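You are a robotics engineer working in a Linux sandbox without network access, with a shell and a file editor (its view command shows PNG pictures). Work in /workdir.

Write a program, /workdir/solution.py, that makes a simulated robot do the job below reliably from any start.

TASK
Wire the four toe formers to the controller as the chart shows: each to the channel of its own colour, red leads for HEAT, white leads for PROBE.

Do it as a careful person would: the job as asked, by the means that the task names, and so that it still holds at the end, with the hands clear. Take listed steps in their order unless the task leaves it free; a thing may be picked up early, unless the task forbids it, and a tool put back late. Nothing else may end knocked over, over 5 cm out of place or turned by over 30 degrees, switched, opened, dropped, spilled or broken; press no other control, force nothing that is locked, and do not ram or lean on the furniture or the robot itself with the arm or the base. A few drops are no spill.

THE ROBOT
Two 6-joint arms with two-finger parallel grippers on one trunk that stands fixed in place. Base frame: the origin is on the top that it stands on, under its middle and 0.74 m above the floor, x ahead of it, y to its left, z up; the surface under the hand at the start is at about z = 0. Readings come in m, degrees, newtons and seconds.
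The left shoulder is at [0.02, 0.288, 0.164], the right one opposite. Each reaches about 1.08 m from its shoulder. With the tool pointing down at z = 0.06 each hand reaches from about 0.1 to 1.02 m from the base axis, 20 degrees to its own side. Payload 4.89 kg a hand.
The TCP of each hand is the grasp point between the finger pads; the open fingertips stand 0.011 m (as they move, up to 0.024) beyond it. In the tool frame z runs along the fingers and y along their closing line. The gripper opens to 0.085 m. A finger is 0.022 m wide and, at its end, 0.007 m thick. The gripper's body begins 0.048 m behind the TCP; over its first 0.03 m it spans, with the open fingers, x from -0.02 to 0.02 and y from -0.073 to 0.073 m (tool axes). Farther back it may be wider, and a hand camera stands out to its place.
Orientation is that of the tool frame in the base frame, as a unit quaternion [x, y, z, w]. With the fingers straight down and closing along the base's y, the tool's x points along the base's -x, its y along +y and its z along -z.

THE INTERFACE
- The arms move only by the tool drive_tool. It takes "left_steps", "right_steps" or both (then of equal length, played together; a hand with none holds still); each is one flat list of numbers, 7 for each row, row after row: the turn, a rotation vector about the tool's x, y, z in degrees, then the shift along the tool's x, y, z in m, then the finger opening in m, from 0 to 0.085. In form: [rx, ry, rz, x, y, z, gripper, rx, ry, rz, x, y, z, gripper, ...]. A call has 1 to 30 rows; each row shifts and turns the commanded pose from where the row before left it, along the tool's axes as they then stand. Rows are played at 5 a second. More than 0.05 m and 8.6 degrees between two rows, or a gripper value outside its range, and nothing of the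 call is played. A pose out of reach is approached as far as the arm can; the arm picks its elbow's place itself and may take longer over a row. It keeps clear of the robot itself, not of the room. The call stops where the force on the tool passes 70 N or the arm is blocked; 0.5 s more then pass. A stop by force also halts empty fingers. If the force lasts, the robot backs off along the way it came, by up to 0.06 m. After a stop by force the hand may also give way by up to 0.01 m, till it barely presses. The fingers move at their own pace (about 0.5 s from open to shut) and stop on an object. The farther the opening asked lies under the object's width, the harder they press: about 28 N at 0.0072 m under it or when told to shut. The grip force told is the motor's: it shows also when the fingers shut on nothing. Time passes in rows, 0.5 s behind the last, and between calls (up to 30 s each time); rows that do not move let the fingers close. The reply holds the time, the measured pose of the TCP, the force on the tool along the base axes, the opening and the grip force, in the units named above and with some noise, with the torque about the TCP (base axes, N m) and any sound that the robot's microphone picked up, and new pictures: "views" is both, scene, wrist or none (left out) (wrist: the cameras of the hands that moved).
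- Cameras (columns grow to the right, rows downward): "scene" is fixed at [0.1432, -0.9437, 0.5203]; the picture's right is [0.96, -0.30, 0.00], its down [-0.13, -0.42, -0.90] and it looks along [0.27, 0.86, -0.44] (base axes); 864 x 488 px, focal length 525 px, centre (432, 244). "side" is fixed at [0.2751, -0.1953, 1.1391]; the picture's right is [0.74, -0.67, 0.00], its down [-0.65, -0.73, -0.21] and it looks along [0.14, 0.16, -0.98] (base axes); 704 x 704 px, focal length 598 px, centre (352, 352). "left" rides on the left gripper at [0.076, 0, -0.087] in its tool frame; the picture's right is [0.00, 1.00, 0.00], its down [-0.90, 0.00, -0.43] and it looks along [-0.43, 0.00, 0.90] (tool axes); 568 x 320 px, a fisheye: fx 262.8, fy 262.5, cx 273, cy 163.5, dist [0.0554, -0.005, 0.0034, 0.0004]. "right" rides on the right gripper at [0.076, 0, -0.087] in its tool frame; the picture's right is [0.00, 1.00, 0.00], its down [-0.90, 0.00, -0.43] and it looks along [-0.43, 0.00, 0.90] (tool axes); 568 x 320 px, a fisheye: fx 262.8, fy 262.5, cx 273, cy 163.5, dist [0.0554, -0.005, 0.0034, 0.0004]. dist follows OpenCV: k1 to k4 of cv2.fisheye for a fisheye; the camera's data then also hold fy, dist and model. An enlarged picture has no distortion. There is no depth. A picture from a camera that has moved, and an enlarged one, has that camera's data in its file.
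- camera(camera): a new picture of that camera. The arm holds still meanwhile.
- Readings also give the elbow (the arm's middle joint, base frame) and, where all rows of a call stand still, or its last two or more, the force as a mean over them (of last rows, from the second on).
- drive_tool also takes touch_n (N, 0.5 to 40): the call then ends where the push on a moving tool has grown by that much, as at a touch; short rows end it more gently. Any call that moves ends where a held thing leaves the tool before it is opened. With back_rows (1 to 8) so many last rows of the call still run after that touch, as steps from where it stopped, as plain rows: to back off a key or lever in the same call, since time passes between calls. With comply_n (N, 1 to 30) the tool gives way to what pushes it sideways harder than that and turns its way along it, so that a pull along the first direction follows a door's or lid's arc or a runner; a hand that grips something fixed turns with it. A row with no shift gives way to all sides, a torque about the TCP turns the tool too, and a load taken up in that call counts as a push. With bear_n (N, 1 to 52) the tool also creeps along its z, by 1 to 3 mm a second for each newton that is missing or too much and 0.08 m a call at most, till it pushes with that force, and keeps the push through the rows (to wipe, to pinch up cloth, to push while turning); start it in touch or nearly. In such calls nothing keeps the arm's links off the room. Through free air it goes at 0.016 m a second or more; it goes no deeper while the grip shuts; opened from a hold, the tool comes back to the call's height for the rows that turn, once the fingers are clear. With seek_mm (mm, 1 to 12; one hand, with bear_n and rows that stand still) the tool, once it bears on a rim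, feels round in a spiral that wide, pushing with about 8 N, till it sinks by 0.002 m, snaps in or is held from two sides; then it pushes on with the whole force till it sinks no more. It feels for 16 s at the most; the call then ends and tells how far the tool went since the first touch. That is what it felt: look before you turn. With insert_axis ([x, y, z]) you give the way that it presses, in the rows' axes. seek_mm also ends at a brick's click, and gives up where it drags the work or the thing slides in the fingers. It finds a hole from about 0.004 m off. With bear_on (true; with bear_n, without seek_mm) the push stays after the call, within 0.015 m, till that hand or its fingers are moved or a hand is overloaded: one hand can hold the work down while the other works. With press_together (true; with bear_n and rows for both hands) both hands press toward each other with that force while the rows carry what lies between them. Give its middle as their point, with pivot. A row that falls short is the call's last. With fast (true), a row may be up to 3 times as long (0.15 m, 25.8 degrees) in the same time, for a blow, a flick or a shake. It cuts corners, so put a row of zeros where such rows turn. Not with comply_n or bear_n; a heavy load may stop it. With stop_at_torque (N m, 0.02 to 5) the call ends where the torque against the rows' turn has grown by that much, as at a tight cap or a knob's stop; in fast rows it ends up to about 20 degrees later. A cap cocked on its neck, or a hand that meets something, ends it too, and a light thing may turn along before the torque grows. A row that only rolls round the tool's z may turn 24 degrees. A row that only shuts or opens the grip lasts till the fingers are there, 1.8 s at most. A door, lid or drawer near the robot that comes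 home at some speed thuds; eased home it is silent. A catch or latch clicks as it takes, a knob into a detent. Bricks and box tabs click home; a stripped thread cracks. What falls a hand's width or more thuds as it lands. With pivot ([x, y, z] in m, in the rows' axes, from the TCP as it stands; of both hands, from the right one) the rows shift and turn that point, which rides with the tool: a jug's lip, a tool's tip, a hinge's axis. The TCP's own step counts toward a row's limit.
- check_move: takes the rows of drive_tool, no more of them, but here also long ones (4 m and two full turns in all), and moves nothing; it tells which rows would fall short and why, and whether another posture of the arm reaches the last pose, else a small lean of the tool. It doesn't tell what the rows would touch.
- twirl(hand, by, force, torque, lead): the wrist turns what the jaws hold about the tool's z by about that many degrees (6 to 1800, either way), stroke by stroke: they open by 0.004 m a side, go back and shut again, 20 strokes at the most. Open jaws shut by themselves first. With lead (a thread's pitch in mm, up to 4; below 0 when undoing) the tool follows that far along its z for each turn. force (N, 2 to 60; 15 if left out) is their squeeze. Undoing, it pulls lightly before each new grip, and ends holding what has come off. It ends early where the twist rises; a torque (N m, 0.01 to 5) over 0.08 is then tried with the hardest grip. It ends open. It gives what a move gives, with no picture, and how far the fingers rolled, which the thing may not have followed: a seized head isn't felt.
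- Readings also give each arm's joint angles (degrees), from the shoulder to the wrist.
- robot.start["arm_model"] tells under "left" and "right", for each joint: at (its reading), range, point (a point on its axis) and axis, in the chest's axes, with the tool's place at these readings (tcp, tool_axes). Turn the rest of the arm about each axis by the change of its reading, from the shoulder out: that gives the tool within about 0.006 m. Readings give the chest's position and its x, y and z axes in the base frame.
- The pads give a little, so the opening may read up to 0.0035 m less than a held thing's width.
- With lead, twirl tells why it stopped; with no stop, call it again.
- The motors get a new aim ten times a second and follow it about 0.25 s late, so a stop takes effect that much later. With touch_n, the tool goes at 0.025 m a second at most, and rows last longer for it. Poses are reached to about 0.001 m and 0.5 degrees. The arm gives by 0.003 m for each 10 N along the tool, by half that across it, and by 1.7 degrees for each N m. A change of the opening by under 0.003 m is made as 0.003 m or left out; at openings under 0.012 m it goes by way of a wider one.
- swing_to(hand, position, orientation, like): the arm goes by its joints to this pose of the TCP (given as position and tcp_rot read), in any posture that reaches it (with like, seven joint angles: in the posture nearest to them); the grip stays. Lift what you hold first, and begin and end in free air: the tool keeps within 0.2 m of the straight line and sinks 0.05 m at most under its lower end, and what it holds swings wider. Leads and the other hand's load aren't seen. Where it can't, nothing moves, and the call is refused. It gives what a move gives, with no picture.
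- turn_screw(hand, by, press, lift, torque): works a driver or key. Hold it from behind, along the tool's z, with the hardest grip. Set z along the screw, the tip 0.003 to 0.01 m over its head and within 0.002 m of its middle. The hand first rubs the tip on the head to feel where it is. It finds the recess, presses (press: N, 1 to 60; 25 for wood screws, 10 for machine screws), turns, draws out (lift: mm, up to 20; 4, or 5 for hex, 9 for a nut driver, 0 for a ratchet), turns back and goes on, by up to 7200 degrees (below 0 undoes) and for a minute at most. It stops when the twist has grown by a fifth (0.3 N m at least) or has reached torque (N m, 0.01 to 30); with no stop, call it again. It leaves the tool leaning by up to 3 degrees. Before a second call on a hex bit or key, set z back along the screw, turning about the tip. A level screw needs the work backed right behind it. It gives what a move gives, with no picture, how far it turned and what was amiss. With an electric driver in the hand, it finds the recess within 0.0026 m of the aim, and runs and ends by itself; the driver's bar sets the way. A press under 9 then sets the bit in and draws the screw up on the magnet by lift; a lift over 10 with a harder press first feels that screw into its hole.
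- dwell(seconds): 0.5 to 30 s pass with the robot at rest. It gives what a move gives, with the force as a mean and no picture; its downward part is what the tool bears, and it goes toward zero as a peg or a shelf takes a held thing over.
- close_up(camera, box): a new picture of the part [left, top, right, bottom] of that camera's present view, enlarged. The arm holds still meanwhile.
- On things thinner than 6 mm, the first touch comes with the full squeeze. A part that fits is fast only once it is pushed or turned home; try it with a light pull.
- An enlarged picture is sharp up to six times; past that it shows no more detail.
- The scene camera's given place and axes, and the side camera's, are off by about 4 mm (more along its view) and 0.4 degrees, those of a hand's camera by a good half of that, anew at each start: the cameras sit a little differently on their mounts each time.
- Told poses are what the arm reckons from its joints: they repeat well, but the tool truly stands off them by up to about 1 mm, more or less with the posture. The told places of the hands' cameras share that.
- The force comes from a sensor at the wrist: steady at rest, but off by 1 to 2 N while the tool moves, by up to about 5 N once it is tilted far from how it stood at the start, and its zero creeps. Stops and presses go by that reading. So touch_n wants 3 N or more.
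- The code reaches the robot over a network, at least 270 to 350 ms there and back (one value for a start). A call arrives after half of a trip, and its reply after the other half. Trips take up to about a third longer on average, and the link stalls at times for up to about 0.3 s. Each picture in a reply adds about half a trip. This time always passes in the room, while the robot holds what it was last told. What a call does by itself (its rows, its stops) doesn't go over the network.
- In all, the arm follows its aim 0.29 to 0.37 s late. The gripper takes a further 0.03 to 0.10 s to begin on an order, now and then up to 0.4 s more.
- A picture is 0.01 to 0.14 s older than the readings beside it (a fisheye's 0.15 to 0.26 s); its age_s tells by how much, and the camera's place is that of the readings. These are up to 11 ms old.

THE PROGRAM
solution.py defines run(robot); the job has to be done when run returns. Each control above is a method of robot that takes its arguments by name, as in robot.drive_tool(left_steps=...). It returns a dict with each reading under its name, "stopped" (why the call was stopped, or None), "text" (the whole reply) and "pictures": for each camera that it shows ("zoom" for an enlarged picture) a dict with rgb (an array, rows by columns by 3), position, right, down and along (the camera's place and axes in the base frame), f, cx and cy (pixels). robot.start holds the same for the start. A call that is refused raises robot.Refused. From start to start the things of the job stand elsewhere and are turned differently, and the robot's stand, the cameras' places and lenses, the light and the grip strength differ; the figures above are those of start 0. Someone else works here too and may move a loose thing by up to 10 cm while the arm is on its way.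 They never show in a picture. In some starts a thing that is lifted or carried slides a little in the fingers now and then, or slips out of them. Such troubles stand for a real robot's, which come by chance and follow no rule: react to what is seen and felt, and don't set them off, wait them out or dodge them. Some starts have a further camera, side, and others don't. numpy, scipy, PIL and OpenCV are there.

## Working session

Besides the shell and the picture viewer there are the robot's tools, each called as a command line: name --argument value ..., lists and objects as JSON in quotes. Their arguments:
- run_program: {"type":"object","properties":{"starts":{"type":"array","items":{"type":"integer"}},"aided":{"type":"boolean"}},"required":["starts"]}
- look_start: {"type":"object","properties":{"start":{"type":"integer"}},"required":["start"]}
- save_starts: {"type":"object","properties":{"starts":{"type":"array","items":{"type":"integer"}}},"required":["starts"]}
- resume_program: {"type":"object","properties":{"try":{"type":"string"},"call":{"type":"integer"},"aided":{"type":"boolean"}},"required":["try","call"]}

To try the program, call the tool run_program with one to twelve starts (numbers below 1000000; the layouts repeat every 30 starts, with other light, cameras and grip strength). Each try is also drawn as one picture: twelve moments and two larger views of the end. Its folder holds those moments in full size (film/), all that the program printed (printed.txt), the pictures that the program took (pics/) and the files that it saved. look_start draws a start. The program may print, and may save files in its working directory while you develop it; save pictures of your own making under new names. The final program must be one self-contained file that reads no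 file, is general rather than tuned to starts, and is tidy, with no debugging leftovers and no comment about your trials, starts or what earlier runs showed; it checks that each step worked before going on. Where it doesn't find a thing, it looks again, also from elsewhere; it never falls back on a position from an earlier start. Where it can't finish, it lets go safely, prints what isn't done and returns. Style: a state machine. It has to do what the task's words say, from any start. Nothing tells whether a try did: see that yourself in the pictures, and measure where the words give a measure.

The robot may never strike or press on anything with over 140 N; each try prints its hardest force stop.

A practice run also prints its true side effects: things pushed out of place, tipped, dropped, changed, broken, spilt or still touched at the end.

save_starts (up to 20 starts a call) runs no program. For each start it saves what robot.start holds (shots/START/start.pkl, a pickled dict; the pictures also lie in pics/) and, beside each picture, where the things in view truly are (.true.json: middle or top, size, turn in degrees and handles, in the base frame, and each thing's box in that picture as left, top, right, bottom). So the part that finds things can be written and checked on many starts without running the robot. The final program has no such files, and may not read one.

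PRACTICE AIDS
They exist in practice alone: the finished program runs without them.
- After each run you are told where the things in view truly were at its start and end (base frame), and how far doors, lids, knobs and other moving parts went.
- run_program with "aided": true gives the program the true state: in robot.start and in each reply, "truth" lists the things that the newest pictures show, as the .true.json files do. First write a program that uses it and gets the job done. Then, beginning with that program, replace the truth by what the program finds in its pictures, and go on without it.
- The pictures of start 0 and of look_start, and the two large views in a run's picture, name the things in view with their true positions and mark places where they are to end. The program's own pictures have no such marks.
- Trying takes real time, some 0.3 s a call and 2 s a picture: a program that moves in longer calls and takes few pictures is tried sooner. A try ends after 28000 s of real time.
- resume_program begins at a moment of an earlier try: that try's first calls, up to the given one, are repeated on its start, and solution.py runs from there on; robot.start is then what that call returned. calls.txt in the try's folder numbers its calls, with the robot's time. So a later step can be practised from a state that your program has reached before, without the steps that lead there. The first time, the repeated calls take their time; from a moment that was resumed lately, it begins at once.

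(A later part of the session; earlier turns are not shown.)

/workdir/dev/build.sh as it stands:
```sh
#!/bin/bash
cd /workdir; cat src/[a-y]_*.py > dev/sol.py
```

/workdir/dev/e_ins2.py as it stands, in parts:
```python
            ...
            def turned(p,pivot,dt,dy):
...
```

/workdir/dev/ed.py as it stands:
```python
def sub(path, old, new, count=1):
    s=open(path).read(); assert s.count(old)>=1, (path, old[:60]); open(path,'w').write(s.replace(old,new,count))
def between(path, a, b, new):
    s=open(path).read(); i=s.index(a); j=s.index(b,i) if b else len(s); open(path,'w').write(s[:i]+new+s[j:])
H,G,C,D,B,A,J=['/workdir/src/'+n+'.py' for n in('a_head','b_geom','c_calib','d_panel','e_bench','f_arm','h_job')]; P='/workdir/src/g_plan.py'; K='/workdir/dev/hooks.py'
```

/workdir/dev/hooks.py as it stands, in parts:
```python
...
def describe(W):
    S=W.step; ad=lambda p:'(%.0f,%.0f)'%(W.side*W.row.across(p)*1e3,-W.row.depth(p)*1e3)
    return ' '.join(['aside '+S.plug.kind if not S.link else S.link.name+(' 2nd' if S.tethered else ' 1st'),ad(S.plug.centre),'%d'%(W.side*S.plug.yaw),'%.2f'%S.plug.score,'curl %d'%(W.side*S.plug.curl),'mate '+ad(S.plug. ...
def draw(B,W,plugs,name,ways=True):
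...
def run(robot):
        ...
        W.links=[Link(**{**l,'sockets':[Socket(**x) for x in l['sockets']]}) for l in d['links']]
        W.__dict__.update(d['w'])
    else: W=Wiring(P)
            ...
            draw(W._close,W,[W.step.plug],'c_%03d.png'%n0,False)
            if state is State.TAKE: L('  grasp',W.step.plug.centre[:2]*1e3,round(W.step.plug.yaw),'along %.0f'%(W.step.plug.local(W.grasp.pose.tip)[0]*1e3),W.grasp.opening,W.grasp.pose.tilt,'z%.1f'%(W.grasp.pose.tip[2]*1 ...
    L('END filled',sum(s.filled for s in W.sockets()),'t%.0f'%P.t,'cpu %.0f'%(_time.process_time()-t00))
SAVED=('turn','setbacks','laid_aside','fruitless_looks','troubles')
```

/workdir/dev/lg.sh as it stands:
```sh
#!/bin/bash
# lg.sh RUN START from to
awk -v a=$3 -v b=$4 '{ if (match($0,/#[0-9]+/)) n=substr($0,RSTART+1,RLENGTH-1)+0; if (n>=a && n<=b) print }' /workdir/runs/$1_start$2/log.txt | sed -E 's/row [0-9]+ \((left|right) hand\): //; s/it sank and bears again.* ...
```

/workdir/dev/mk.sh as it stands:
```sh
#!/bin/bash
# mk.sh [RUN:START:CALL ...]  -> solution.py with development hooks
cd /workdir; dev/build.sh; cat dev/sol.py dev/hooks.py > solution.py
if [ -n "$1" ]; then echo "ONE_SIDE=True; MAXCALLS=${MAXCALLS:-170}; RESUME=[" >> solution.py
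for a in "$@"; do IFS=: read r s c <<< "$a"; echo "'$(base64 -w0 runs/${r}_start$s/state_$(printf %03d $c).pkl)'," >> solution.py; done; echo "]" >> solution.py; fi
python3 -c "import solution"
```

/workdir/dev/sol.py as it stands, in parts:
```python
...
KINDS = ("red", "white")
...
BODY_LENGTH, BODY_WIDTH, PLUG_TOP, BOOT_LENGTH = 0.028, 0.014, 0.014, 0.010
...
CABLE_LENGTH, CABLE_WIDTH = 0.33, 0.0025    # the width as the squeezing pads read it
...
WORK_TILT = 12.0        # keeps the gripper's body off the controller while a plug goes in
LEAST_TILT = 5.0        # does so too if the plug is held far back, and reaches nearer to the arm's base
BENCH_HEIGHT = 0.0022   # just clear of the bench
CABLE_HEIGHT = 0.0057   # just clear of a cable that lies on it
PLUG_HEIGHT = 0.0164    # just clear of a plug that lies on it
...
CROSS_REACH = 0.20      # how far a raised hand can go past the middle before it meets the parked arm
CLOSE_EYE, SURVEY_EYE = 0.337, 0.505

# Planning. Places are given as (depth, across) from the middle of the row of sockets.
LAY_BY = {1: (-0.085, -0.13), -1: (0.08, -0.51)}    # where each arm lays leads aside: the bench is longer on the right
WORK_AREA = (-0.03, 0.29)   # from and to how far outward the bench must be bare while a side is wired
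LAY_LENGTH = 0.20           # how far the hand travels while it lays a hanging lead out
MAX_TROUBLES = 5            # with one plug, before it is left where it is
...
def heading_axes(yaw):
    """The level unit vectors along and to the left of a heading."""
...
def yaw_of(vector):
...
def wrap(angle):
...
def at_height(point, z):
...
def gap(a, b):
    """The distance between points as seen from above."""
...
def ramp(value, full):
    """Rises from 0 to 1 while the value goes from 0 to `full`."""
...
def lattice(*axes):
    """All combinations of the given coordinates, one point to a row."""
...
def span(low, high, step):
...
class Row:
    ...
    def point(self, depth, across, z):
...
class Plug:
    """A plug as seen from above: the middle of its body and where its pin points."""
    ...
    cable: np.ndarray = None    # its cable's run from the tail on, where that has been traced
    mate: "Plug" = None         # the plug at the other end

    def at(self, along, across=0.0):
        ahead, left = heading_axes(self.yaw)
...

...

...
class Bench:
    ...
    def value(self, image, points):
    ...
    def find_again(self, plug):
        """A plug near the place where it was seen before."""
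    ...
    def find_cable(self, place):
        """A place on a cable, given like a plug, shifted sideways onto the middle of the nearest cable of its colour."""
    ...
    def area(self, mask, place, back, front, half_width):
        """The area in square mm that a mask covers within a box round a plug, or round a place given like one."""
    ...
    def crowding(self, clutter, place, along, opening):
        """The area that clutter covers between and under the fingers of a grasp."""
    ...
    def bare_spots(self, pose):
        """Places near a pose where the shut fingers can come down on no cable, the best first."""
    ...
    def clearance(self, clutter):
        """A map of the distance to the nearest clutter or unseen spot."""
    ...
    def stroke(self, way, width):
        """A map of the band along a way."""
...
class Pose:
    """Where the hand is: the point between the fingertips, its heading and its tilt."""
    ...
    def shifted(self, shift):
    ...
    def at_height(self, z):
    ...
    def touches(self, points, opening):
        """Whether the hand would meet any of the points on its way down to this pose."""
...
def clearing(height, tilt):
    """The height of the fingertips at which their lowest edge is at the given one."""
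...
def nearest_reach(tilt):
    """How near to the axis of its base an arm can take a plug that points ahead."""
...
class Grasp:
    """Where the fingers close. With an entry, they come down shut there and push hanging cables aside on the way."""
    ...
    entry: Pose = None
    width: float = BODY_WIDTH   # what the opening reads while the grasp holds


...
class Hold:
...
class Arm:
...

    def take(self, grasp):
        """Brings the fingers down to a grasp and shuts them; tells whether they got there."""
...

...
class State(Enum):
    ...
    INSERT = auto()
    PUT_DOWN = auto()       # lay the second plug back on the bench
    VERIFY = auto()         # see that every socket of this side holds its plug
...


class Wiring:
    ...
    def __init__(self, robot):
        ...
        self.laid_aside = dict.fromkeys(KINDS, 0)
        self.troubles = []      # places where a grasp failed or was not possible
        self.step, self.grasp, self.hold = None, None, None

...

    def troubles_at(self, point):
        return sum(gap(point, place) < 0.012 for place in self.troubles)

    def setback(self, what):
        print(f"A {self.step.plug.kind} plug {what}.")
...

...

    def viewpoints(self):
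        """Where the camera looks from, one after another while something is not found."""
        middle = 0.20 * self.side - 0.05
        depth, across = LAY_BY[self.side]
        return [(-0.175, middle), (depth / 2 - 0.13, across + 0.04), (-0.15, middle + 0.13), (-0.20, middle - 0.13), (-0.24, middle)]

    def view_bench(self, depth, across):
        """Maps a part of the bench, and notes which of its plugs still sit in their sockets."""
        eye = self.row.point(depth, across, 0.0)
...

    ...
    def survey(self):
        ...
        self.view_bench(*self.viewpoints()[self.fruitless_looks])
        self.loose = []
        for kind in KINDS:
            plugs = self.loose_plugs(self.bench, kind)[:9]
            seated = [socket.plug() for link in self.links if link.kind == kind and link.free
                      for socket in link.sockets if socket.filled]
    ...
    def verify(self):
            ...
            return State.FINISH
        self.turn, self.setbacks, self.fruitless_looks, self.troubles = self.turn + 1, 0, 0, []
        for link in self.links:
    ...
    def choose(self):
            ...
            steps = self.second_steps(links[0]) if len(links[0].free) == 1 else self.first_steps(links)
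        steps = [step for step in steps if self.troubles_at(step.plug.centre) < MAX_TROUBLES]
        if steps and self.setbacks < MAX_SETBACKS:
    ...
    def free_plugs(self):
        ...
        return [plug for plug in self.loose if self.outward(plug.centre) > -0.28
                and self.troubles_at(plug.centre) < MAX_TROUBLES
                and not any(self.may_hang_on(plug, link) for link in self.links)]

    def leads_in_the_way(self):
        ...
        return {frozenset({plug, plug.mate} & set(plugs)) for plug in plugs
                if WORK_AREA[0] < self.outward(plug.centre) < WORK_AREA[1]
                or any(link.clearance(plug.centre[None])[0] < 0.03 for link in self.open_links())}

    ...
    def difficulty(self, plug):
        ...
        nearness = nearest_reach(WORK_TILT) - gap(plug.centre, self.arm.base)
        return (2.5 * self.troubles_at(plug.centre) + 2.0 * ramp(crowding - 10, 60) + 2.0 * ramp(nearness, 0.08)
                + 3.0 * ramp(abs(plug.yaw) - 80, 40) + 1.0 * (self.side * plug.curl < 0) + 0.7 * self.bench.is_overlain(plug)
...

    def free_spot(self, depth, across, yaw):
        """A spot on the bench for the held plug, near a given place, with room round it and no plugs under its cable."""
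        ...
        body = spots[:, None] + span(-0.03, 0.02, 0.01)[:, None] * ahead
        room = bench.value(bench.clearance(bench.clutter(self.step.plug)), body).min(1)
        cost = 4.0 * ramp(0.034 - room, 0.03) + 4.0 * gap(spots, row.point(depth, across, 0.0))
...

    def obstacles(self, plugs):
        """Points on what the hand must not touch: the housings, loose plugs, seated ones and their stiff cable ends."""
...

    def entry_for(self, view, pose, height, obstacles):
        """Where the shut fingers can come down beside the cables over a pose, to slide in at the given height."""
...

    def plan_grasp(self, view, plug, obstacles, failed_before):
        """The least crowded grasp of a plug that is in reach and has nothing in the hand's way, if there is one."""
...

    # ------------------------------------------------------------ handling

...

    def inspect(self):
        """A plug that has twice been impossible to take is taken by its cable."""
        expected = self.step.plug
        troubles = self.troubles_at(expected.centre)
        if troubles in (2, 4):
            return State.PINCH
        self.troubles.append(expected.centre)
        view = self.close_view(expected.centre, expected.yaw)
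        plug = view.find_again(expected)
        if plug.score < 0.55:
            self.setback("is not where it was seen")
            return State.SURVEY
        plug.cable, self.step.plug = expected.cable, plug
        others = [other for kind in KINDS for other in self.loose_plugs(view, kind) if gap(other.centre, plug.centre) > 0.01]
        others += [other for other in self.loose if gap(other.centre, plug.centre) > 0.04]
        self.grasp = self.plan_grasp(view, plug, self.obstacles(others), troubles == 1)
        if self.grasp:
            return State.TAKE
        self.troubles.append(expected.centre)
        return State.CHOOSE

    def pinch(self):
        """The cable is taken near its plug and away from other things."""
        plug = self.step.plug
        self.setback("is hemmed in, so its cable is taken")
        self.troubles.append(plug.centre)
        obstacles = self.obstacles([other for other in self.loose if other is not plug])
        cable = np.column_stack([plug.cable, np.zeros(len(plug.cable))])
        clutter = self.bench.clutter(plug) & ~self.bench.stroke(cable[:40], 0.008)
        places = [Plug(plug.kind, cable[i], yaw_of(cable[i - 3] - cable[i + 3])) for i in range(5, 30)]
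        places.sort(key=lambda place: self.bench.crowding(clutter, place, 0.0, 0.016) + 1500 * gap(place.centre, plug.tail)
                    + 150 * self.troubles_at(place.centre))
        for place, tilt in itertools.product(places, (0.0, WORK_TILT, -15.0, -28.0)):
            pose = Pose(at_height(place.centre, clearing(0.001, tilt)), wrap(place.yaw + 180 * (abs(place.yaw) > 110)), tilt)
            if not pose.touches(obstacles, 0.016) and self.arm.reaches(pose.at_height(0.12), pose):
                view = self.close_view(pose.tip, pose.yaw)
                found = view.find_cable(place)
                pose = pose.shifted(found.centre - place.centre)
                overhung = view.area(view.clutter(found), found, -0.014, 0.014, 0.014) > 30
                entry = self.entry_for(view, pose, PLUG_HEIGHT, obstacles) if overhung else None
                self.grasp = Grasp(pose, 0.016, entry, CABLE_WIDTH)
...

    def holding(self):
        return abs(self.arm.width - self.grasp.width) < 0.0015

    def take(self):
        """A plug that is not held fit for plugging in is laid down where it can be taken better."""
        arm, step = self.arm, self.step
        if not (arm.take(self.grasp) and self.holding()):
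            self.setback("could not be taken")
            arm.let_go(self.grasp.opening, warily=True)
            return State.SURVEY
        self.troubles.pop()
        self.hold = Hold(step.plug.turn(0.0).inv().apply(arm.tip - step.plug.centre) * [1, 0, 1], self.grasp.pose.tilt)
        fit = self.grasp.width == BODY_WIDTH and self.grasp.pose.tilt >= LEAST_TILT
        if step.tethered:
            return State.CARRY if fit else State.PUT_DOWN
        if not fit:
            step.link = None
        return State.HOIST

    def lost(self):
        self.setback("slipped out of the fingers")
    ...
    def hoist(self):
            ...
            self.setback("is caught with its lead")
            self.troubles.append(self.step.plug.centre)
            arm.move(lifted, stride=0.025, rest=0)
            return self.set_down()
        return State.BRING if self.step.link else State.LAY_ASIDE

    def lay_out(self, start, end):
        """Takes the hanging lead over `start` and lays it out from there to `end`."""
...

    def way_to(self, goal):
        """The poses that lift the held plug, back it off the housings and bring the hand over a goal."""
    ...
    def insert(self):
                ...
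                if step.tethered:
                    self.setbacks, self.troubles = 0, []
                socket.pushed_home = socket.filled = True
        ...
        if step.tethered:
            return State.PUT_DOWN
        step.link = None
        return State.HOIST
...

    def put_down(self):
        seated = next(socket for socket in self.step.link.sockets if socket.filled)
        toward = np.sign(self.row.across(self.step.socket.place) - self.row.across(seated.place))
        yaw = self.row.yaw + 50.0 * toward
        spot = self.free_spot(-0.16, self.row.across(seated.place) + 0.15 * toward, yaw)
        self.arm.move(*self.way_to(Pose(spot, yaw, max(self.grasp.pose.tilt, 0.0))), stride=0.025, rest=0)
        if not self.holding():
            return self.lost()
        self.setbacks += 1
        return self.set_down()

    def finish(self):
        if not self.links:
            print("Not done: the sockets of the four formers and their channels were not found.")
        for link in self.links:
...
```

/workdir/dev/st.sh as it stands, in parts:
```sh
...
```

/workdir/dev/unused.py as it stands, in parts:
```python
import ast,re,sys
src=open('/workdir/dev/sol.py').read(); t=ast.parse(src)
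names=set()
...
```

View /workdir/v/a.png

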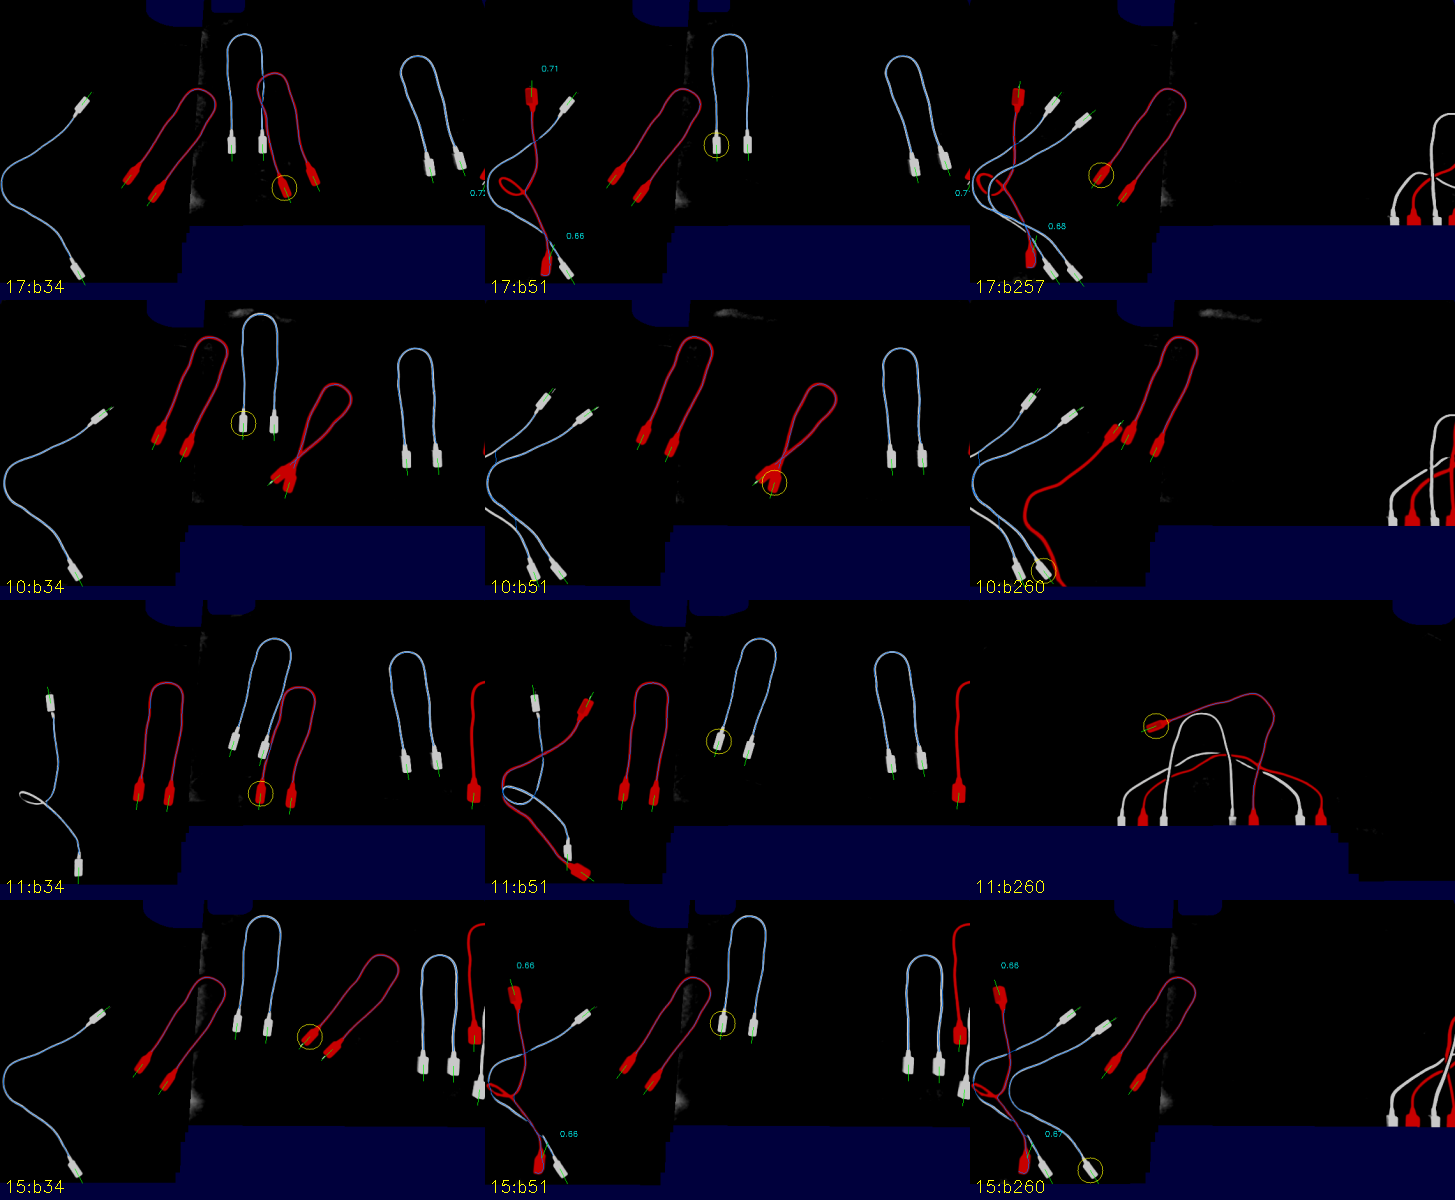

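```bash
cd /workdir; dev/lg.sh 024 17 293 295; for d in runs/024_start*; do s=${d##*start}; grep -B9 "could not be taken" $d/log.txt | awk -v s=$s '/grasp/{g=$0} /touch/{t=$0} /^   #/{l=$0} /could not/{sub(/the force.*/,"",t); sub(/the force.*/,"",l); print s":"g"\n      "l}' | cut -c1-120; done | head -70
```

```text
CHOOSE #293 t644
  -> blue PROBE 1st (467,-73) -36 0.85 curl 81 mate (453,167) d0.5
INSPECT #293 t644
   #294 r n10  tip[ 601.6 -499.6  227.8] F[-0.2 -1.  -0.2] w26.0 
  grasp [ 536.9 -543.7] 35 along -4 0.022 -4.0 z3.0   1.00
10:  grasp [ 535.2 -589.2] 36 along -4 0.022 12.0 z4.5 entry [  2. -18.] 1.00
         #268 r n3  tip[ 534.  -591.3   16. ] F[-0.2  0.6 -0.4] w22.0 
10:  grasp [ 522.6 -572.7] 41 along -4 0.022 12.0 z8.0 entry [ -4. -18.] 0.95
         #355 r n3  tip[ 518.7 -576.2   19. ] F[ 0.   0.3 -0.5] w22.0 
10:  grasp [ 510.8 -558.9] 45 along -4 0.022 12.0 z8.0 entry [-4. 18.] 0.96
         #369 r n3  tip[ 508.2 -561.5   17.8] F[-0.1  0.5 -0.9] w22.0 
11:  grasp [ 537.4 -557.9] 49 along -1 0.022 -4.0 z3.0 entry [-1. 18.] 1.00
         #356 r n3  tip[ 538.  -558.8   16.5] F[ 0.7 -0.9  0. ] w22.1 
14:  grasp [ 335.9 -158.3] -175 along -7 0.019 5.0 z3.2 entry [ -7. -18.] 0.98
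         #422 l n6 touch tip[ 342.3 -156.8    4. ] F[-0.4 -1.   1.8] w18.7 
14:  grasp [393.7  15.8] 141 along -1 0.022 -4.0 z6.5 entry [ 20. -18.] 0.98
         #479 l n3  tip[396.8  18.2  14.6] F[-0.8  0.6  0.2] w21.6 
15:  grasp [ 535.4 -561.7] 28 along -1 0.019 -25.0 z6.8   1.00
         #323 r n3  tip[ 534.3 -562.9   12.9] F[ 0.4 -0.7  0. ] w19.6 
15:  grasp [ 535.7 -519.3] 40 along -1 0.026 -4.0 z3.0   1.00
         #354 r n3  tip[ 535.5 -520.7   14.1] F[ 0.5 -0.8 -0.4] w26.4 
17:  grasp [ 536.9 -543.7] 35 along -4 0.022 -4.0 z3.0   1.00
         #299 r n3  tip[ 535.7 -545.9    9.5] F[ 0.3 -1.8 -0.1] w22.0 
17:  grasp [ 534.  -580.9] 33 along -1 0.022 12.0 z4.5 entry [ -1. -18.] 1.00
         #313 r n3  tip[ 532.9 -581.8   15.8] F[ 0.3 -0.8  0.2] w22.0 
17:  grasp [ 517.5 -562.8] 44 along -7 0.022 12.0 z8.0 entry [ -7. -18.] 1.00
         #329 r n3  tip[ 512.6 -568.2   16.4] F[-0.8 -1.1  0.1] w22.0 
17:  grasp [ 504.2 -516.3] 58 along -4 0.022 -14.0 z8.4 entry [-4. 18.] 0.99
         #343 r n3  tip[ 501.7 -519.6   18.7] F[ 0.9 -2.5 -0.2] w22.0 
17:  grasp [ 504.4 -550.2] 50 along -7 0.022 12.0 z8.0 entry [ -7. -18.] 0.99
         #357 r n3  tip[ 501.3 -554.2   18.2] F[-0.1 -0.9  0.4] w22.0 
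17:  grasp [ 481.6 -505. ] 67 along -4 0.019 -4.0 z3.0 entry [-4. 18.] 0.99
         #371 r n3  tip[ 479.5 -509.7   15.1] F[ 0.  -1.1 -1.1] w18.8 
17:  grasp [ 488.2 -538.8] 57 along -4 0.022 12.0 z4.5 entry [ -4. -18.] 1.00
         #385 r n3  tip[ 486.2 -541.7   18.3] F[-0.8 -1.6 -0.5] w22.0 
17:  grasp [ 488.2 -573.4] 0 along -1 0.022 12.0 z4.5 entry [ -1. -18.] 0.75
         #506 r n6 touch tip[ 487.3 -573.2    5.5] F[-0.8 -1.3  3.2] w22.0 
6:  grasp [ 287.5 -101.6] -79 along -4 0.022 12.0 z8.0 entry [-4. 18.] 0.99
         #227 l n3  tip[286.2 -97.4  17.8] F[-0.5  0.4 -0.7] w21.9 
9:  grasp [ 502.5 -646.1] 7 along -1 0.022 -14.0 z8.4 entry [ -1. -21.] 0.75
         #452 r n2  tip[ 502.  -645.8    8.1] F[0.6 0.2 0.7] w0.0 
```

```bash
cd /workdir; dev/st.sh 024 14 0 700 | head -90
```

```text
#17 aside white (94,69) -1 0.97 curl 182 mate (46,70) d0.1
#34 aside red (175,130) -11 0.88 curl 180 mate (128,139) d0.2
#51 aside white (273,75) -28 0.94 curl 176 mate (231,99) d0.3
#68 VERIFY #68 t162
#72 aside white (79,47) -17 0.96 curl 177 mate (33,61) d0.1
#89 aside red (186,62) -23 0.89 curl 179 mate (141,79) d0.2
#107 aside white (313,61) -6 0.99 curl 176 mate (265,67) d0.3
#124 green HEAT 1st (-21,271) 122 0.78 curl -93 mate (-109,323) d4.7
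#131 green HEAT 1st (-109,323) -136 0.85 curl 92 mate (-21,271) d5.8
#133 green HEAT 1st (-21,271) 122 0.78 curl -93 mate (-109,323) d9.7
#133 !! is hemmed in.
#150 green PROBE 1st (-133,74) -26 0.89 curl 70 mate (-156,349) d0.1
#169 green PROBE 2nd (91,173) -79 0.91 curl -96 mate (287,5) d1.1
#186 green HEAT 1st (-208,209) 116 0.81 curl 7 single d3.6
#190 green HEAT 1st (-213,94) 133 0.75 curl 23 single d3.9
#196 green HEAT 1st (-119,210) 104 0.74 curl 209 mate (-129,186) d4.6
#198 green HEAT 1st (-129,186) 132 0.62 curl -205 mate (-119,210) d7.5
#202 green HEAT 1st (-208,209) 116 0.81 curl 7 single d8.6
#202 !! is hemmed in.
#222 green HEAT 1st (-40,146) 34 0.77 curl 298 mate (-81,133) d0.0
#234   held dip 14 shift -1.0
#234   held dip 12 shift -1.8
#234   held dip 12 shift -2.5
#234   held dip 10 shift -3.3
#234 !! did not snap into its socket of green HEAT.
#265 green HEAT 1st (-114,282) 116 0.84 curl 214 mate (9,318) d2.8
#272 green HEAT 1st (9,318) 151 0.80 curl -215 mate (-114,282) d4.0
#279 green HEAT 1st (-114,282) 116 0.84 curl 214 mate (9,318) d7.8
#279 !! is hemmed in.
#302 green HEAT 1st (9,318) 151 0.80 curl -215 mate (-114,282) d9.0
#302 !! is hemmed in.
#319 green HEAT 1st (-60,221) 45 0.72 curl 225 mate (-76,141) d0.1
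#338 green HEAT 2nd (163,128) -6 0.87 curl -147 mate (319,5) d2.1
#357 yellow HEAT 1st (42,88) 140 0.93 curl 183 mate (84,83) d3.4
#362 yellow HEAT 1st (84,83) 155 0.86 curl -185 mate (42,88) d4.6
#367 yellow HEAT 1st (42,88) 140 0.93 curl 183 mate (84,83) d8.4
#367 !! is hemmed in.
#367 yellow HEAT 1st (84,83) 155 0.86 curl -185 mate (42,88) d9.6
#367 !! is hemmed in.
#367 yellow HEAT 1st (42,88) 140 0.93 curl 183 mate (84,83) d10.9
#372 yellow HEAT 1st (84,83) 155 0.86 curl -185 mate (42,88) d12.1
#377 yellow PROBE 1st (-182,210) 165 0.85 curl 176 mate (-117,206) d3.2
#384 yellow PROBE 1st (-117,206) 157 0.78 curl -179 mate (-182,210) d4.1
#391 yellow PROBE 1st (-182,210) 165 0.85 curl 176 mate (-117,206) d8.2
#391 !! is hemmed in.
#408 yellow PROBE 1st (-74,181) 154 0.89 curl 208 mate (-78,131) d3.1
#415 yellow PROBE 1st (-78,131) -175 0.76 curl -213 mate (-74,181) d4.1
#418 !! could not be taken.
#428 yellow PROBE 1st (-77,132) -177 0.77 curl -214 mate (-75,181) d6.6
#449 yellow PROBE 2nd (27,152) -101 0.92 curl -89 mate (181,4) d2.6
#466 yellow HEAT 1st (44,87) 137 0.90 curl 129 mate (94,74) d4.9
#471 yellow HEAT 1st (94,74) 143 0.86 curl -415 mate (44,87) d6.8
#474 !! could not be taken.
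#485 yellow HEAT 1st (91,78) 143 0.94 curl -351 mate (46,87) d9.3
#490 yellow HEAT 1st (46,87) 146 0.85 curl 102 mate (91,78) d10.7
#490 !! is hemmed in.
#490 yellow HEAT 1st (46,87) 146 0.85 curl 102 mate (91,78) d13.2
#495 yellow HEAT 1st (91,78) 143 0.94 curl -351 mate (46,87) d14.3
#512 yellow HEAT 1st (42,18) -12 0.67 curl -93 single d3.5
#514 yellow HEAT 1st (42,18) -12 0.67 curl -93 single d8.5
#514 !! is hemmed in.
#521 !! is caught with its lead.
#531 yellow HEAT 1st (90,93) 147 0.91 curl -361 mate (46,87) d6.8
#536 yellow HEAT 1st (90,93) 147 0.91 curl -361 mate (46,87) d11.8
#536 !! is hemmed in.
#536 yellow HEAT 1st (90,93) 147 0.91 curl -361 mate (46,87) d14.3
#553 VERIFY #553 t1090
#560 blue HEAT 1st (404,-7) 7 0.71 curl 179 mate (356,-9) d0.4
#579 blue HEAT 2nd (101,174) -77 0.88 curl -102 mate (282,5) d1.1
#596 blue PROBE 1st (517,-69) -39 0.94 curl 23 mate (546,194) d0.5
#615 blue PROBE 2nd (150,172) -74 0.88 curl -103 mate (314,5) d1.5
#632 purple PROBE 1st (563,-70) -20 0.82 curl -48 single d1.6
#651 purple PROBE 2nd (66,175) -74 0.90 curl -102 mate (208,5) d1.1
#668 purple HEAT 1st (478,-66) 10 0.63 curl -70 single d3.5
#687 purple HEAT 2nd (67,165) -82 0.87 curl -110 mate (176,4) d1.3
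#700 VERIFY #700 t1446
```

```bash
cd /workdir; cp -r src src_v4b; cat > dev/e1.py <<'EOF'
import sys; sys.path.insert(0,'/workdir/dev')
from ed import *
between(H,'LAY_BY = ','LAY_LENGTH','''LAY_BY = {1: (-0.085, -0.20), -1: (0.075, -0.59)}   # where each arm lays the first lead aside; later ones lie to its left
WORK_AREA = (-0.03, 0.29)   # from and to how far outward the bench must be bare while a side is wired
WORK_DEPTH = -0.25          # and how far in front of the sockets
''')
sub(H,"CLOSE_EYE,","WIDEST_HEADING = 110.0  # to either side, the hand can turn this far anywhere\nCLOSE_EYE,")
sub(B,'''    mate: "Plug" = None         # the plug at the other end
''','''    mate: "Plug" = None         # the plug at the other end
    troubles: int = 0           # how often a grasp of it failed or was not possible
''')
sub(A,'''    width: float = BODY_WIDTH   # what the opening reads while the grasp holds
''','''    flipped: bool = False       # the hand faces the plug's tail, not its pin
    width: float = BODY_WIDTH   # what the opening reads while the grasp holds

    @property
    def fit(self):
        """Whether a plug held like this can be plugged in."""
        return self.width == BODY_WIDTH and not self.flipped and self.pose.tilt >= LEAST_TILT
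''')
sub(J,"    PUT_DOWN = auto()       # lay the second plug back on the bench","    PUT_DOWN = auto()       # lay a plug that is badly held back on the bench")
sub(J,"        self.troubles = []      # places where a grasp failed or was not possible\n","")
between(J,"    def troubles_at(self","    def setback","")
between(J,"    def viewpoints(self","    def view_bench",'''    def viewpoints(self):
        """Where the camera looks from, one after another while something is not found."""
        middle = 0.215 * self.side - 0.065
        depth, across = LAY_BY[self.side]
        return [(-0.175, middle), (depth / 2 - 0.13, across + 0.11),
                (-0.15, middle + 0.15), (-0.20, middle - 0.12), (-0.24, middle)]

''')
sub(J,'''        self.loose = []
        for kind in KINDS:
            plugs = self.loose_plugs(self.bench, kind)[:9]
''','''        known, self.loose = self.loose, []
        for kind in KINDS:
            plugs = self.loose_plugs(self.bench, kind)[:9]
            for plug in plugs:
                near = [old for old in known if old.kind == kind and gap(old.centre, plug.centre) < 0.035]
                plug.troubles = min(near, key=lambda old: gap(old.centre, plug.centre), default=plug).troubles
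''')
sub(J,"self.fruitless_looks, self.troubles = self.turn + 1, 0, 0, []","self.fruitless_looks, self.loose = self.turn + 1, 0, 0, []")
sub(J,"if self.troubles_at(step.plug.centre) < MAX_TROUBLES]","if step.plug.troubles < MAX_TROUBLES]")
sub(J,'''> -0.28
                and self.troubles_at(plug.centre) < MAX_TROUBLES
''','''> -0.28 and plug.troubles < MAX_TROUBLES
''')
sub(J,"                if WORK_AREA[0] < self.outward(plug.centre) < WORK_AREA[1]\n",
      "                if (WORK_AREA[0] < self.outward(plug.centre) < WORK_AREA[1] and self.row.depth(plug.centre) > WORK_DEPTH)\n")
sub(J,"2.5 * self.troubles_at(plug.centre)","2.5 * plug.troubles")
between(J,"    def free_spot(self","    def obstacles",'''    def free_spot(self, depth, across, shifts, yaw):
        """A spot for the held plug, shifted little from a given place, with room round it and no plugs under its cable."""
        row, bench, (ahead, left) = self.row, self.bench, heading_axes(yaw)
        spots = row.point(*lattice(depth + span(-0.02, 0.02, 0.01), across + shifts).T, 0.0)
        body = spots[:, None] + span(-0.03, 0.02, 0.01)[:, None] * ahead
        room = bench.value(bench.clearance(bench.clutter(self.step.plug) & bench.seen), body).min(1)
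        cost = 4.0 * ramp(0.05 - room, 0.045) + 4.0 * gap(spots, row.point(depth, across, 0.0))
        cost += 4.0 * ramp(nearest_reach(WORK_TILT) - gap(spots, self.arm.base), 0.02)
        cost += 4.0 * ramp(0.37 - gap(spots, self.arms[-self.side].base), 0.02)
        for other in self.loose:
            behind, beside = (spots - other.centre) @ ahead, (spots - other.centre) @ left
            cost += 0.5 * ((0.0 < behind) & (behind < 0.28) & (np.abs(beside) < 0.03))
        return spots[np.argmin(cost)]

''')
between(J,"    def plan_grasp(self","    # ------------------------------------------------------------ handling",'''    def plan_grasp(self, view, plug, obstacles, retry):
        """The least crowded grasp of a plug that is in reach and has nothing in the hand's way, if there is one.

        A retry stays higher, and comes straight down if the first try slid in from the side, or the other way round.
        """
        clutter = view.clutter(plug)
        overhung = view.area(clutter, plug, -0.028, 0.042, 0.018) > 12
        openings = (0.022, 0.019) if overhung else (0.026, 0.022, 0.019)
        crowded = {(along, opening): view.crowding(clutter, plug, along, opening) > 6
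                   for opening in openings for along in (-0.004, -0.001, -0.007)}
        flips = (False, True) if abs(plug.yaw) > 180.0 - WIDEST_HEADING else (False,)
        for flipped, tilt in itertools.product(flips, (WORK_TILT, LEAST_TILT, -4.0, -14.0, -25.0)):
            for along, opening in sorted(crowded, key=crowded.get):
                height = clearing(CABLE_HEIGHT if retry or crowded[along, opening] else BENCH_HEIGHT, tilt)
                pose = Pose(at_height(plug.at(along), height), wrap(plug.yaw + 180.0 * flipped), tilt)
                if (tilt == LEAST_TILT and along > -0.007) or pose.touches(obstacles, opening):
                    continue
                if not self.arm.reaches(pose.at_height(0.12), pose):
                    break
                slides_in = (overhung or crowded[along, opening]) != retry
                return Grasp(pose, opening, self.entry_for(view, pose, obstacles) if slides_in else None, flipped)
        return None

''')
between(J,"    def entry_for(self","    def plan_grasp",'''    def entry_for(self, view, pose, obstacles):
        """Where the shut fingers can come down beside the cables over a pose, to slide in just above the plugs."""
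        height = clearing(PLUG_HEIGHT, pose.tilt)
        for spot in view.bare_spots(pose)[:60]:
            entry = Pose(at_height(spot, height), pose.yaw, pose.tilt)
            halfway = entry.shifted(at_height(pose.tip - spot, 0) / 2)
            if not entry.touches(obstacles, 0.0) and not halfway.touches(obstacles, 0.0):
                return entry
        return pose.at_height(height)

''')
between(J,"    def inspect(self","    def holding",'''    def inspect(self):
        """A plug that has twice been impossible to take is taken by its cable."""
        plug = self.step.plug
        plug.troubles += 1
        if plug.troubles in (3, 5):
            return State.PINCH
        view = self.close_view(plug.centre, plug.yaw)
        found = view.find_again(plug)
        if found.score < 0.55:
            self.setback("is not where it was seen")
            return State.SURVEY
        plug.centre, plug.yaw = found.centre, found.yaw
        others = [other for kind in KINDS for other in self.loose_plugs(view, kind) if gap(other.centre, plug.centre) > 0.01]
        others += [other for other in self.loose if gap(other.centre, plug.centre) > 0.04]
        self.grasp = self.plan_grasp(view, plug, self.obstacles(others), retry=plug.troubles == 2)
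        if self.grasp:
            return State.TAKE
        plug.troubles += plug.troubles == 1
        return State.CHOOSE

    def pinch(self):
        """The cable is taken away from other things: at first near its plug, the next time farther on."""
        plug = self.step.plug
        self.setback("is hemmed in, so its cable is taken")
        obstacles = self.obstacles([other for other in self.loose if other is not plug])
        cable = np.column_stack([plug.cable, np.zeros(len(plug.cable))])
        clutter = self.bench.clutter(plug) & ~self.bench.stroke(cable[:40], 0.008)
        wanted = plug.tail if plug.troubles == 3 else cable[16]
        places = [Plug(plug.kind, cable[i], yaw_of(cable[i - 3] - cable[i + 3])) for i in range(5, 30)]
        places.sort(key=lambda place: self.bench.crowding(clutter, place, 0.0, 0.016) + 1500 * gap(place.centre, wanted))
        for place, tilt in itertools.product(places, (0.0, WORK_TILT, -15.0, -28.0)):
            flipped = abs(place.yaw) > WIDEST_HEADING
            pose = Pose(at_height(place.centre, clearing(0.001, tilt)), wrap(place.yaw + 180.0 * flipped), tilt)
            if not pose.touches(obstacles, 0.016) and self.arm.reaches(pose.at_height(0.12), pose):
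                view = self.close_view(pose.tip, pose.yaw)
                found = view.find_cable(place)
                pose = pose.shifted(found.centre - place.centre)
                overhung = view.area(view.clutter(found), found, -0.014, 0.014, 0.014) > 30
                entry = self.entry_for(view, pose, obstacles) if overhung else None
                self.grasp = Grasp(pose, 0.016, entry, flipped, CABLE_WIDTH)
                return State.TAKE
        return State.CHOOSE

''')
between(J,"    def take(self","    def lost",'''    def take(self):
        arm, plug = self.arm, self.step.plug
        if not (arm.take(self.grasp) and self.holding()):
            self.setback("could not be taken")
            arm.let_go(self.grasp.opening, warily=True)
            return State.SURVEY
        plug.troubles -= 1
        self.hold = Hold(plug.turn(0.0).inv().apply(arm.tip - plug.centre) * [1, 0, 1], self.grasp.pose.tilt)
        if not self.step.tethered:
            return State.HOIST
        return State.CARRY if self.grasp.fit else State.PUT_DOWN

''')
sub(J,'''            self.troubles.append(self.step.plug.centre)
            arm.move(lifted, stride=0.025, rest=0)
            return self.set_down()
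''','''            self.step.plug.troubles += 1
            arm.move(lifted, stride=0.025, rest=0)
            return self.set_down(lifted)
''')
between(J,"    def lay_out(self","    def way_to",'''    def heading(self, turn):
        """The hand's heading that turns the held plug so far from straight ahead, or as near to that as it can."""
        return self.row.yaw + (-np.sign(turn) * WIDEST_HEADING if self.grasp.flipped else turn)

    def lay_out(self, start, end, turn):
        """Takes the hanging lead over `start` and lays it out from there to `end`. Only a flipped plug is turned."""
        arm = self.arm
        yaw = self.heading(turn) if self.grasp.flipped else self.row.yaw
        way = laying_way(arm.overhead(start), end, yaw, min(arm.pose.tilt, WORK_TILT))
        arm.move(*arm.skirt(arm.pose, way[0]), stride=0.03, rest=4)
        if not arm.move(*way[1:], stride=0.02, rest=0):
            arm.move(way[-1], stride=0.02, rest=0)

    def set_down(self, pose):
        """Lowers what is held at a pose till it lies on something, and lets it go."""
        arm = self.arm
        arm.move(pose.at_height(0.035), rest=0)
        arm.move(arm.pose.at_height(self.grasp.pose.tip[2]), stride=0.004, touch_n=3.0)
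        arm.let_go(0.022)
        return State.SURVEY

    def lay_aside(self):
        """The plug is set down turned the way that its cable's curl would swing it, so that it stays at its spot."""
        turn = -np.copysign(30.0, self.step.plug.curl)
        spot = self.free_spot(*LAY_BY[self.side], span(0.0, 0.18, 0.01), self.row.yaw + turn)
        self.lay_out(spot - LAY_LENGTH * self.row.ahead, spot, turn)
        if not self.holding():
            return self.lost()
        self.laid_aside[self.step.plug.kind] += 1
        self.setbacks += 1
        return self.set_down(Pose(spot, self.heading(turn), self.arm.pose.tilt))

    def bring(self):
        """The held plug is for the former; its mate comes to lie in front of the controller."""
        across = self.row.across(self.step.socket.place)
        start, end = self.row.point(-0.105, across - self.side * LAY_LENGTH, 0.0), self.row.point(-0.10, across, 0.0)
        self.lay_out(start, end, self.side)
        return State.INSERT if self.grasp.fit else State.PUT_DOWN

''')
sub(J,"self.setbacks, self.troubles = 0, []","self.setbacks, self.loose = 0, []")
sub(J,'''        if step.tethered:
            return State.PUT_DOWN
        step.link = None
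        return State.HOIST
''','''        return State.PUT_DOWN
''')
between(J,"    def put_down(self","    def finish",'''    def put_down(self):
        """The plug is laid in front of its socket, pointing away from its mate, to be taken afresh."""
        step = self.step
        across, other = (self.row.across(socket.place) for socket in sorted(step.link.sockets, key=lambda s: s is not step.socket))
        away = np.sign(across - other)
        spot = self.free_spot(-0.16, other + 0.15 * away, span(-0.06, 0.09, 0.01), self.row.yaw + 50.0 * away)
        goal = Pose(spot, self.heading(50.0 * away), max(self.grasp.pose.tilt, 0.0))
        self.arm.move(*self.way_to(goal), stride=0.025, rest=0)
        if not self.holding():
            return self.lost()
        self.setbacks += 1
        return self.set_down(goal)

''')
sub(J,"bench.clearance(bench.clutter(self.step.plug) & bench.seen)","bench.clearance(bench.clutter(self.step.plug))")
sub(K,",'fruitless_looks','troubles')",",'fruitless_looks')")
sub(K,"'d%.1f'%W.difficulty(S.plug)]","'d%.1f'%W.difficulty(S.plug),'T%d'%S.plug.troubles]")
sub(K,"'entry' if W.grasp.entry else '',","'FLIP' if W.grasp.flipped else '','entry' if W.grasp.entry else '',")
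sub(K,"W.__dict__.update(d['w'])","W.__dict__.update({k:v for k,v in d['w'].items() if k in SAVED})")
EOF
python3 dev/e1.py && dev/mk.sh && python3 dev/unused.py; cat dev/replay.py
```

```text
once: []
undefined: []
consts once: []
long lines: 2 lines 1411
"""replay.py [-d] RUN:START[:n1,n2]  offline survey+choose on saved pictures; -d draws to v/a.png"""
import sys,os,re,glob,pickle,time; sys.path.insert(0,'/workdir/dev'); os.chdir('/workdir')
src=open('dev/sol.py').read()+open('dev/hooks.py').read(); exec(src)
import builtins, util
L=lambda *a:None
def zooms(d):
    calls=[int(re.match(r'\s*(\d+)',l).group(1)) for l in open(d+'/calls.txt') if 'close_up' in l]
    zs=sorted(glob.glob(d+'/pics/*_zoom.png'),key=lambda f:int(os.path.basename(f).split('_')[0]))
    return dict(zip(calls[len(calls)-len(zs):],zs))
def restore(d,n):
    D=pickle.load(open(d+'/state_%03d.pkl'%n,'rb'))
    class R: start=D['start']
    W=Wiring(R)
    for s in (1,-1): W.arms[s].__dict__.update(D['arms'][s])
    W.row=Row.__new__(Row); W.row.__dict__.update(D['row'])
    W.links=[Link(**{**{k:v for k,v in l.items() if k!='setbacks'},'sockets':[Socket(**x) for x in l['sockets']]}) for l in D['links']]
    W.__dict__.update(D['w'] if 'turn' in D['w'] else dict(turn=1 if D['w']['side']==1 else 0)); Z=zooms(d)
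    def pic(c,yaw=0): return Picture(util.load(Z[c][:-4]),tool_rotation(yaw).apply(W.arm.eye_error))
    def vb(*a):
        cs=sorted(c for c in Z if c>n)[:2]; pics=[pic(c) for c in cs]; eye=pics[0].position*[1,1,0]
        W.bench=Bench(pics, eye - [0.22, 0.40, 0], eye + [0.31, 0.40, 0], 0.001, W.row)
    W.view_bench=vb; W.pic=pic; W.Z=Z
    return W
if __name__=='__main__':
    a=sys.argv[1:]; dr=a[0]=='-d'; a=a[dr:]; ims=[]
    for spec in a:
        run,st,*ns=spec.split(':'); d=f'runs/{run}_start{st}'
        ns=[int(x) for x in ns[0].split(',')] if ns else sorted(int(f[-7:-4]) for f in glob.glob(d+'/state_*'))
        for n in ns:
            W=restore(d,n); t=time.time()
            if W.survey() is not State.CHOOSE: continue
            W.choose(); S=W.step
            builtins.print(st,n,'%.1fs'%(time.time()-t),len(W.loose),'plugs',len(W.leads_in_the_way()),'in way',[round(p.score,2) for p in W.loose if p.score<0.75],describe(W) if S else '')
            if dr:
                draw(W.bench,W,W.loose,'v/t.png'); im=cv2.resize(cv2.imread('v/t.png')[40:480,100:700],None,fx=.68,fy=.68,interpolation=cv2.INTER_AREA); cv2.putText(im,f'{st}:{n}',(4,290),0,0.55,(0,255,255),1); ims.append(im)
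    if dr:
        ims+=[ims[0]*0]*(-len(ims)%4); cv2.imwrite('v/a.png',np.vstack([np.hstack(ims[i:i+4]) for i in range(0,len(ims),4)]))
```

```bash
cd /workdir; cat > dev/e2.py <<'EOF'
import sys; sys.path.insert(0,'/workdir/dev')
from ed import *
between(J,"    def put_down(self","    def finish",'''    def put_down(self):
        """The plug is laid on the open bench, pointing away from its mate, to be taken afresh."""
        step = self.step
        across = self.row.across(step.socket.place)
        other = next(self.row.across(socket.place) for socket in step.link.sockets if socket is not step.socket)
        away = np.sign(across - other)
        spot = self.free_spot(-0.16, other + 0.15 * away if step.tethered else across, span(-0.09, 0.09, 0.01), 50.0 * away)
        goal = Pose(spot, self.heading(50.0 * away), max(self.grasp.pose.tilt, 0.0))
        self.arm.move(*self.way_to(goal), stride=0.025, rest=0)
        if not self.holding():
            return self.lost()
        self.setbacks, step.plug.troubles = self.setbacks + 1, 0
        return self.set_down(goal)

''')
sub(J,"span(0.0, 0.18, 0.01), self.row.yaw + turn)","span(0.0, 0.18, 0.01), turn)")
sub(J,"def free_spot(self, depth, across, shifts, yaw):","def free_spot(self, depth, across, shifts, turn):")
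sub(J,"self.row, self.bench, heading_axes(yaw)","self.row, self.bench, heading_axes(self.row.yaw + turn)")
EOF
python3 dev/e2.py; ls runs/024_start14/state_* | tr '\n' ' ' | sed 's/runs\/024_start14\/state_//g'; MAXCALLS=330 dev/mk.sh 024:14:120 024:14:353; grep -n "^ *120\b\|^ *353\b" runs/024_start14/calls.txt | cut -c1-150
```

```text
014.pkl 030.pkl 047.pkl 064.pkl 069.pkl 085.pkl 103.pkl 120.pkl 146.pkl 165.pkl 182.pkl 218.pkl 261.pkl 315.pkl 334.pkl 353.pkl 404.pkl 425.pkl 445.pkl 462.pkl 482.pkl 500.pkl 503.pkl 506.pkl 509.pkl 527.pkl 541.pkl 544.pkl 547.pkl 550.pkl 553.pkl 557.pkl 575.pkl 592.pkl 611.pkl 628.pkl 647.pkl 664.pkl 683.pkl 700.pkl 120:120 292.9 s drive_tool
353:353 751.9 s drive_tool
```

resume_program --try "024_start14" --call 120

```text
start 14: the program ran to its end; ended at 654 s after 151 calls; force stops 0; side effects: none; picture: runs/026_start14/film.png
truly, at the start (base frame, m): red heater lead middle [0.221, 0.135, 0.004]; red heater plug middle [0.323, 0.165, 0.008], turned -87.0 degrees; red heater plug middle [0.326, 0.115, 0.008], turned -87.0 degrees; white probe lead middle [0.29, -0.381, 0.003]; white probe plug middle [0.371, -0.309, 0.007], turned -61.0 degrees; white probe plug middle [0.394, -0.351, 0.007], turned -61.0 degrees; red heater lead middle [0.303, 0.127, 0.003]; red heater plug middle [0.406, 0.106, 0.007], turned -114.0 degrees; red heater plug middle [0.389, 0.061, 0.007], turned -115.0 degrees; white probe lead middle [0.295, -0.151, 0.003]; white probe plug middle [0.401, -0.127, 0.007], turned -90.0 degrees; white probe plug middle [0.401, -0.175, 0.007], turned -90.0 degrees; red heater lead middle [0.369, -0.456, 0.003]; red heater plug middle [0.474, -0.436, 0.007], turned -92.0 degrees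; red heater plug middle [0.471, -0.484, 0.007], turned -92.0 degrees; white probe lead middle [0.302, 0.223, 0.003]
truly, at the end (base frame, m): red heater lead middle [0.384, 0.099, 0.021]; red heater plug middle [0.456, 0.13, 0.034], turned -94.0 degrees; red heater plug middle [0.456, 0.028, 0.034], turned 89.0 degrees; white probe lead middle [0.399, -0.7, 0.003]; white probe plug middle [0.271, -0.621, 0.007], turned 53.0 degrees; white probe plug middle [0.536, -0.639, 0.008], turned -65.0 degrees; red heater lead middle [0.384, 0.093, 0.019]; red heater plug middle [0.455, 0.229, 0.034], turned -87.0 degrees; red heater plug middle [0.454, -0.034, 0.034], turned -91.0 degrees; white probe lead middle [0.403, -0.67, 0.003]; white probe plug middle [0.266, -0.6, 0.007], turned 56.0 degrees; white probe plug middle [0.534, -0.593, 0.008], turned -50.0 degrees; red heater lead middle [0.369, -0.456, 0.003]; red heater plug middle [0.474, -0.436, 0.007], turned -92.0 degrees; red heater plug middle [0.471, -0.484, 0.007], turned -92.0 degrees; white probe lead middle [0.385, 0.068, 0.016]
```

```bash
cd /workdir; dev/st.sh 026 14 0 700; grep -E "grasp|held" runs/026_start14/log.txt | cut -c1-100; tail -1 runs/026_start14/log.txt; ls runs/026_start14/b_* | sed 's/.*b_//' | tr '\n' ' '
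```

```text
#124 green PROBE 1st (-73,62) -29 0.89 curl 61 mate (-94,327) d0.1 T0
#143 green PROBE 2nd (130,166) -72 0.92 curl -103 mate (287,4) d1.1 T0
#160 green HEAT 1st (-184,55) -32 0.66 curl 66 mate (-224,306) d0.2 T0
#169   held dip -12 shift -1.3
#179 green HEAT 2nd (55,138) -78 0.91 curl -89 mate (319,4) d1.1 T0
#196 yellow HEAT 1st (123,210) -153 0.91 curl 62 mate (234,89) d3.1 T0
#217 yellow HEAT 2nd (7,134) -109 0.83 curl -110 mate (213,5) d3.2 T0
#234 yellow PROBE 1st (-132,77) -27 0.84 curl 74 mate (-156,349) d0.1 T0
#253 yellow PROBE 2nd (19,161) -71 0.92 curl -107 mate (181,5) d1.0 T0
#266 VERIFY #266 t645
  grasp [ 405.4 -152. ] -30 along -4 0.026 12.0 z4.5    0.89
  held dip -4 shift 0.0
   #137 l n2 seek_ tip[459.6 199.7  28.5] F[-1.6 -0.1 -0.9] w14.1 it sank and bears again, or is hel
  grasp [303.8  49.1] -72 along -4 0.026 12.0 z4.5    0.92
  held dip 0 shift -2.0
   #154 l n2 seek_ tip[457.6 -64.7  30.6] F[-2.3 -0.9 -0.4] w14.1 it sank and bears again, or is hel
  grasp [ 409.8 -261.7] -32 along -4 0.026 12.0 z4.5    0.66
  held dip -12 shift -1.3
   #173 l n2 seek_ tip[457.3 229.7  27.9] F[-0.9 -1.5 -1.6] w14.1 it sank and bears again, or is hel
  grasp [330.8 -27. ] -78 along -4 0.026 12.0 z4.5    0.91
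  held dip 0 shift -1.0
   #190 l n2 seek_ tip[456.6 -34.5  30.8] F[-2.8 -0.4 -0.4] w14.1 it sank and bears again, or is hel
  grasp [259.8  41.9] -153 along -4 0.026 12.0 z4.5    0.91
  held dip 0 shift 1.8
   #211 l n2 seek_ tip[453.5 129.8  30.4] F[-2.  -0.5 -1.8] w14.1 it sank and bears again, or is hel
  grasp [333.6 -74.9] -109 along -4 0.026 12.0 z4.5    0.83
  held dip -6 shift -0.2
   #228 l n2 seek_ tip[457.2  27.6  27.8] F[-1.7 -0.9 -0.3] w14.1 it sank and bears again, or is hel
  grasp [ 392.2 -210.4] -27 along -4 0.026 12.0 z4.5    0.84
  held dip -4 shift 0.0
   #247 l n2 seek_ tip[458.1  99.6  28.8] F[-2.  -0.5  0. ] w14.1 it sank and bears again, or is hel
  grasp [308.3 -61.2] -71 along -4 0.026 12.0 z4.5    0.92
  held dip 0 shift -1.5
   #264 l n2 seek_ tip[457.4  -2.6  31. ] F[-2.3 -0.4 -1.1] w14.1 it sank and bears again, or is hel
END filled 8 t654 cpu 15
124.png 143.png 160.png 179.png 196.png 217.png 234.png 253.png 266v.png 
```

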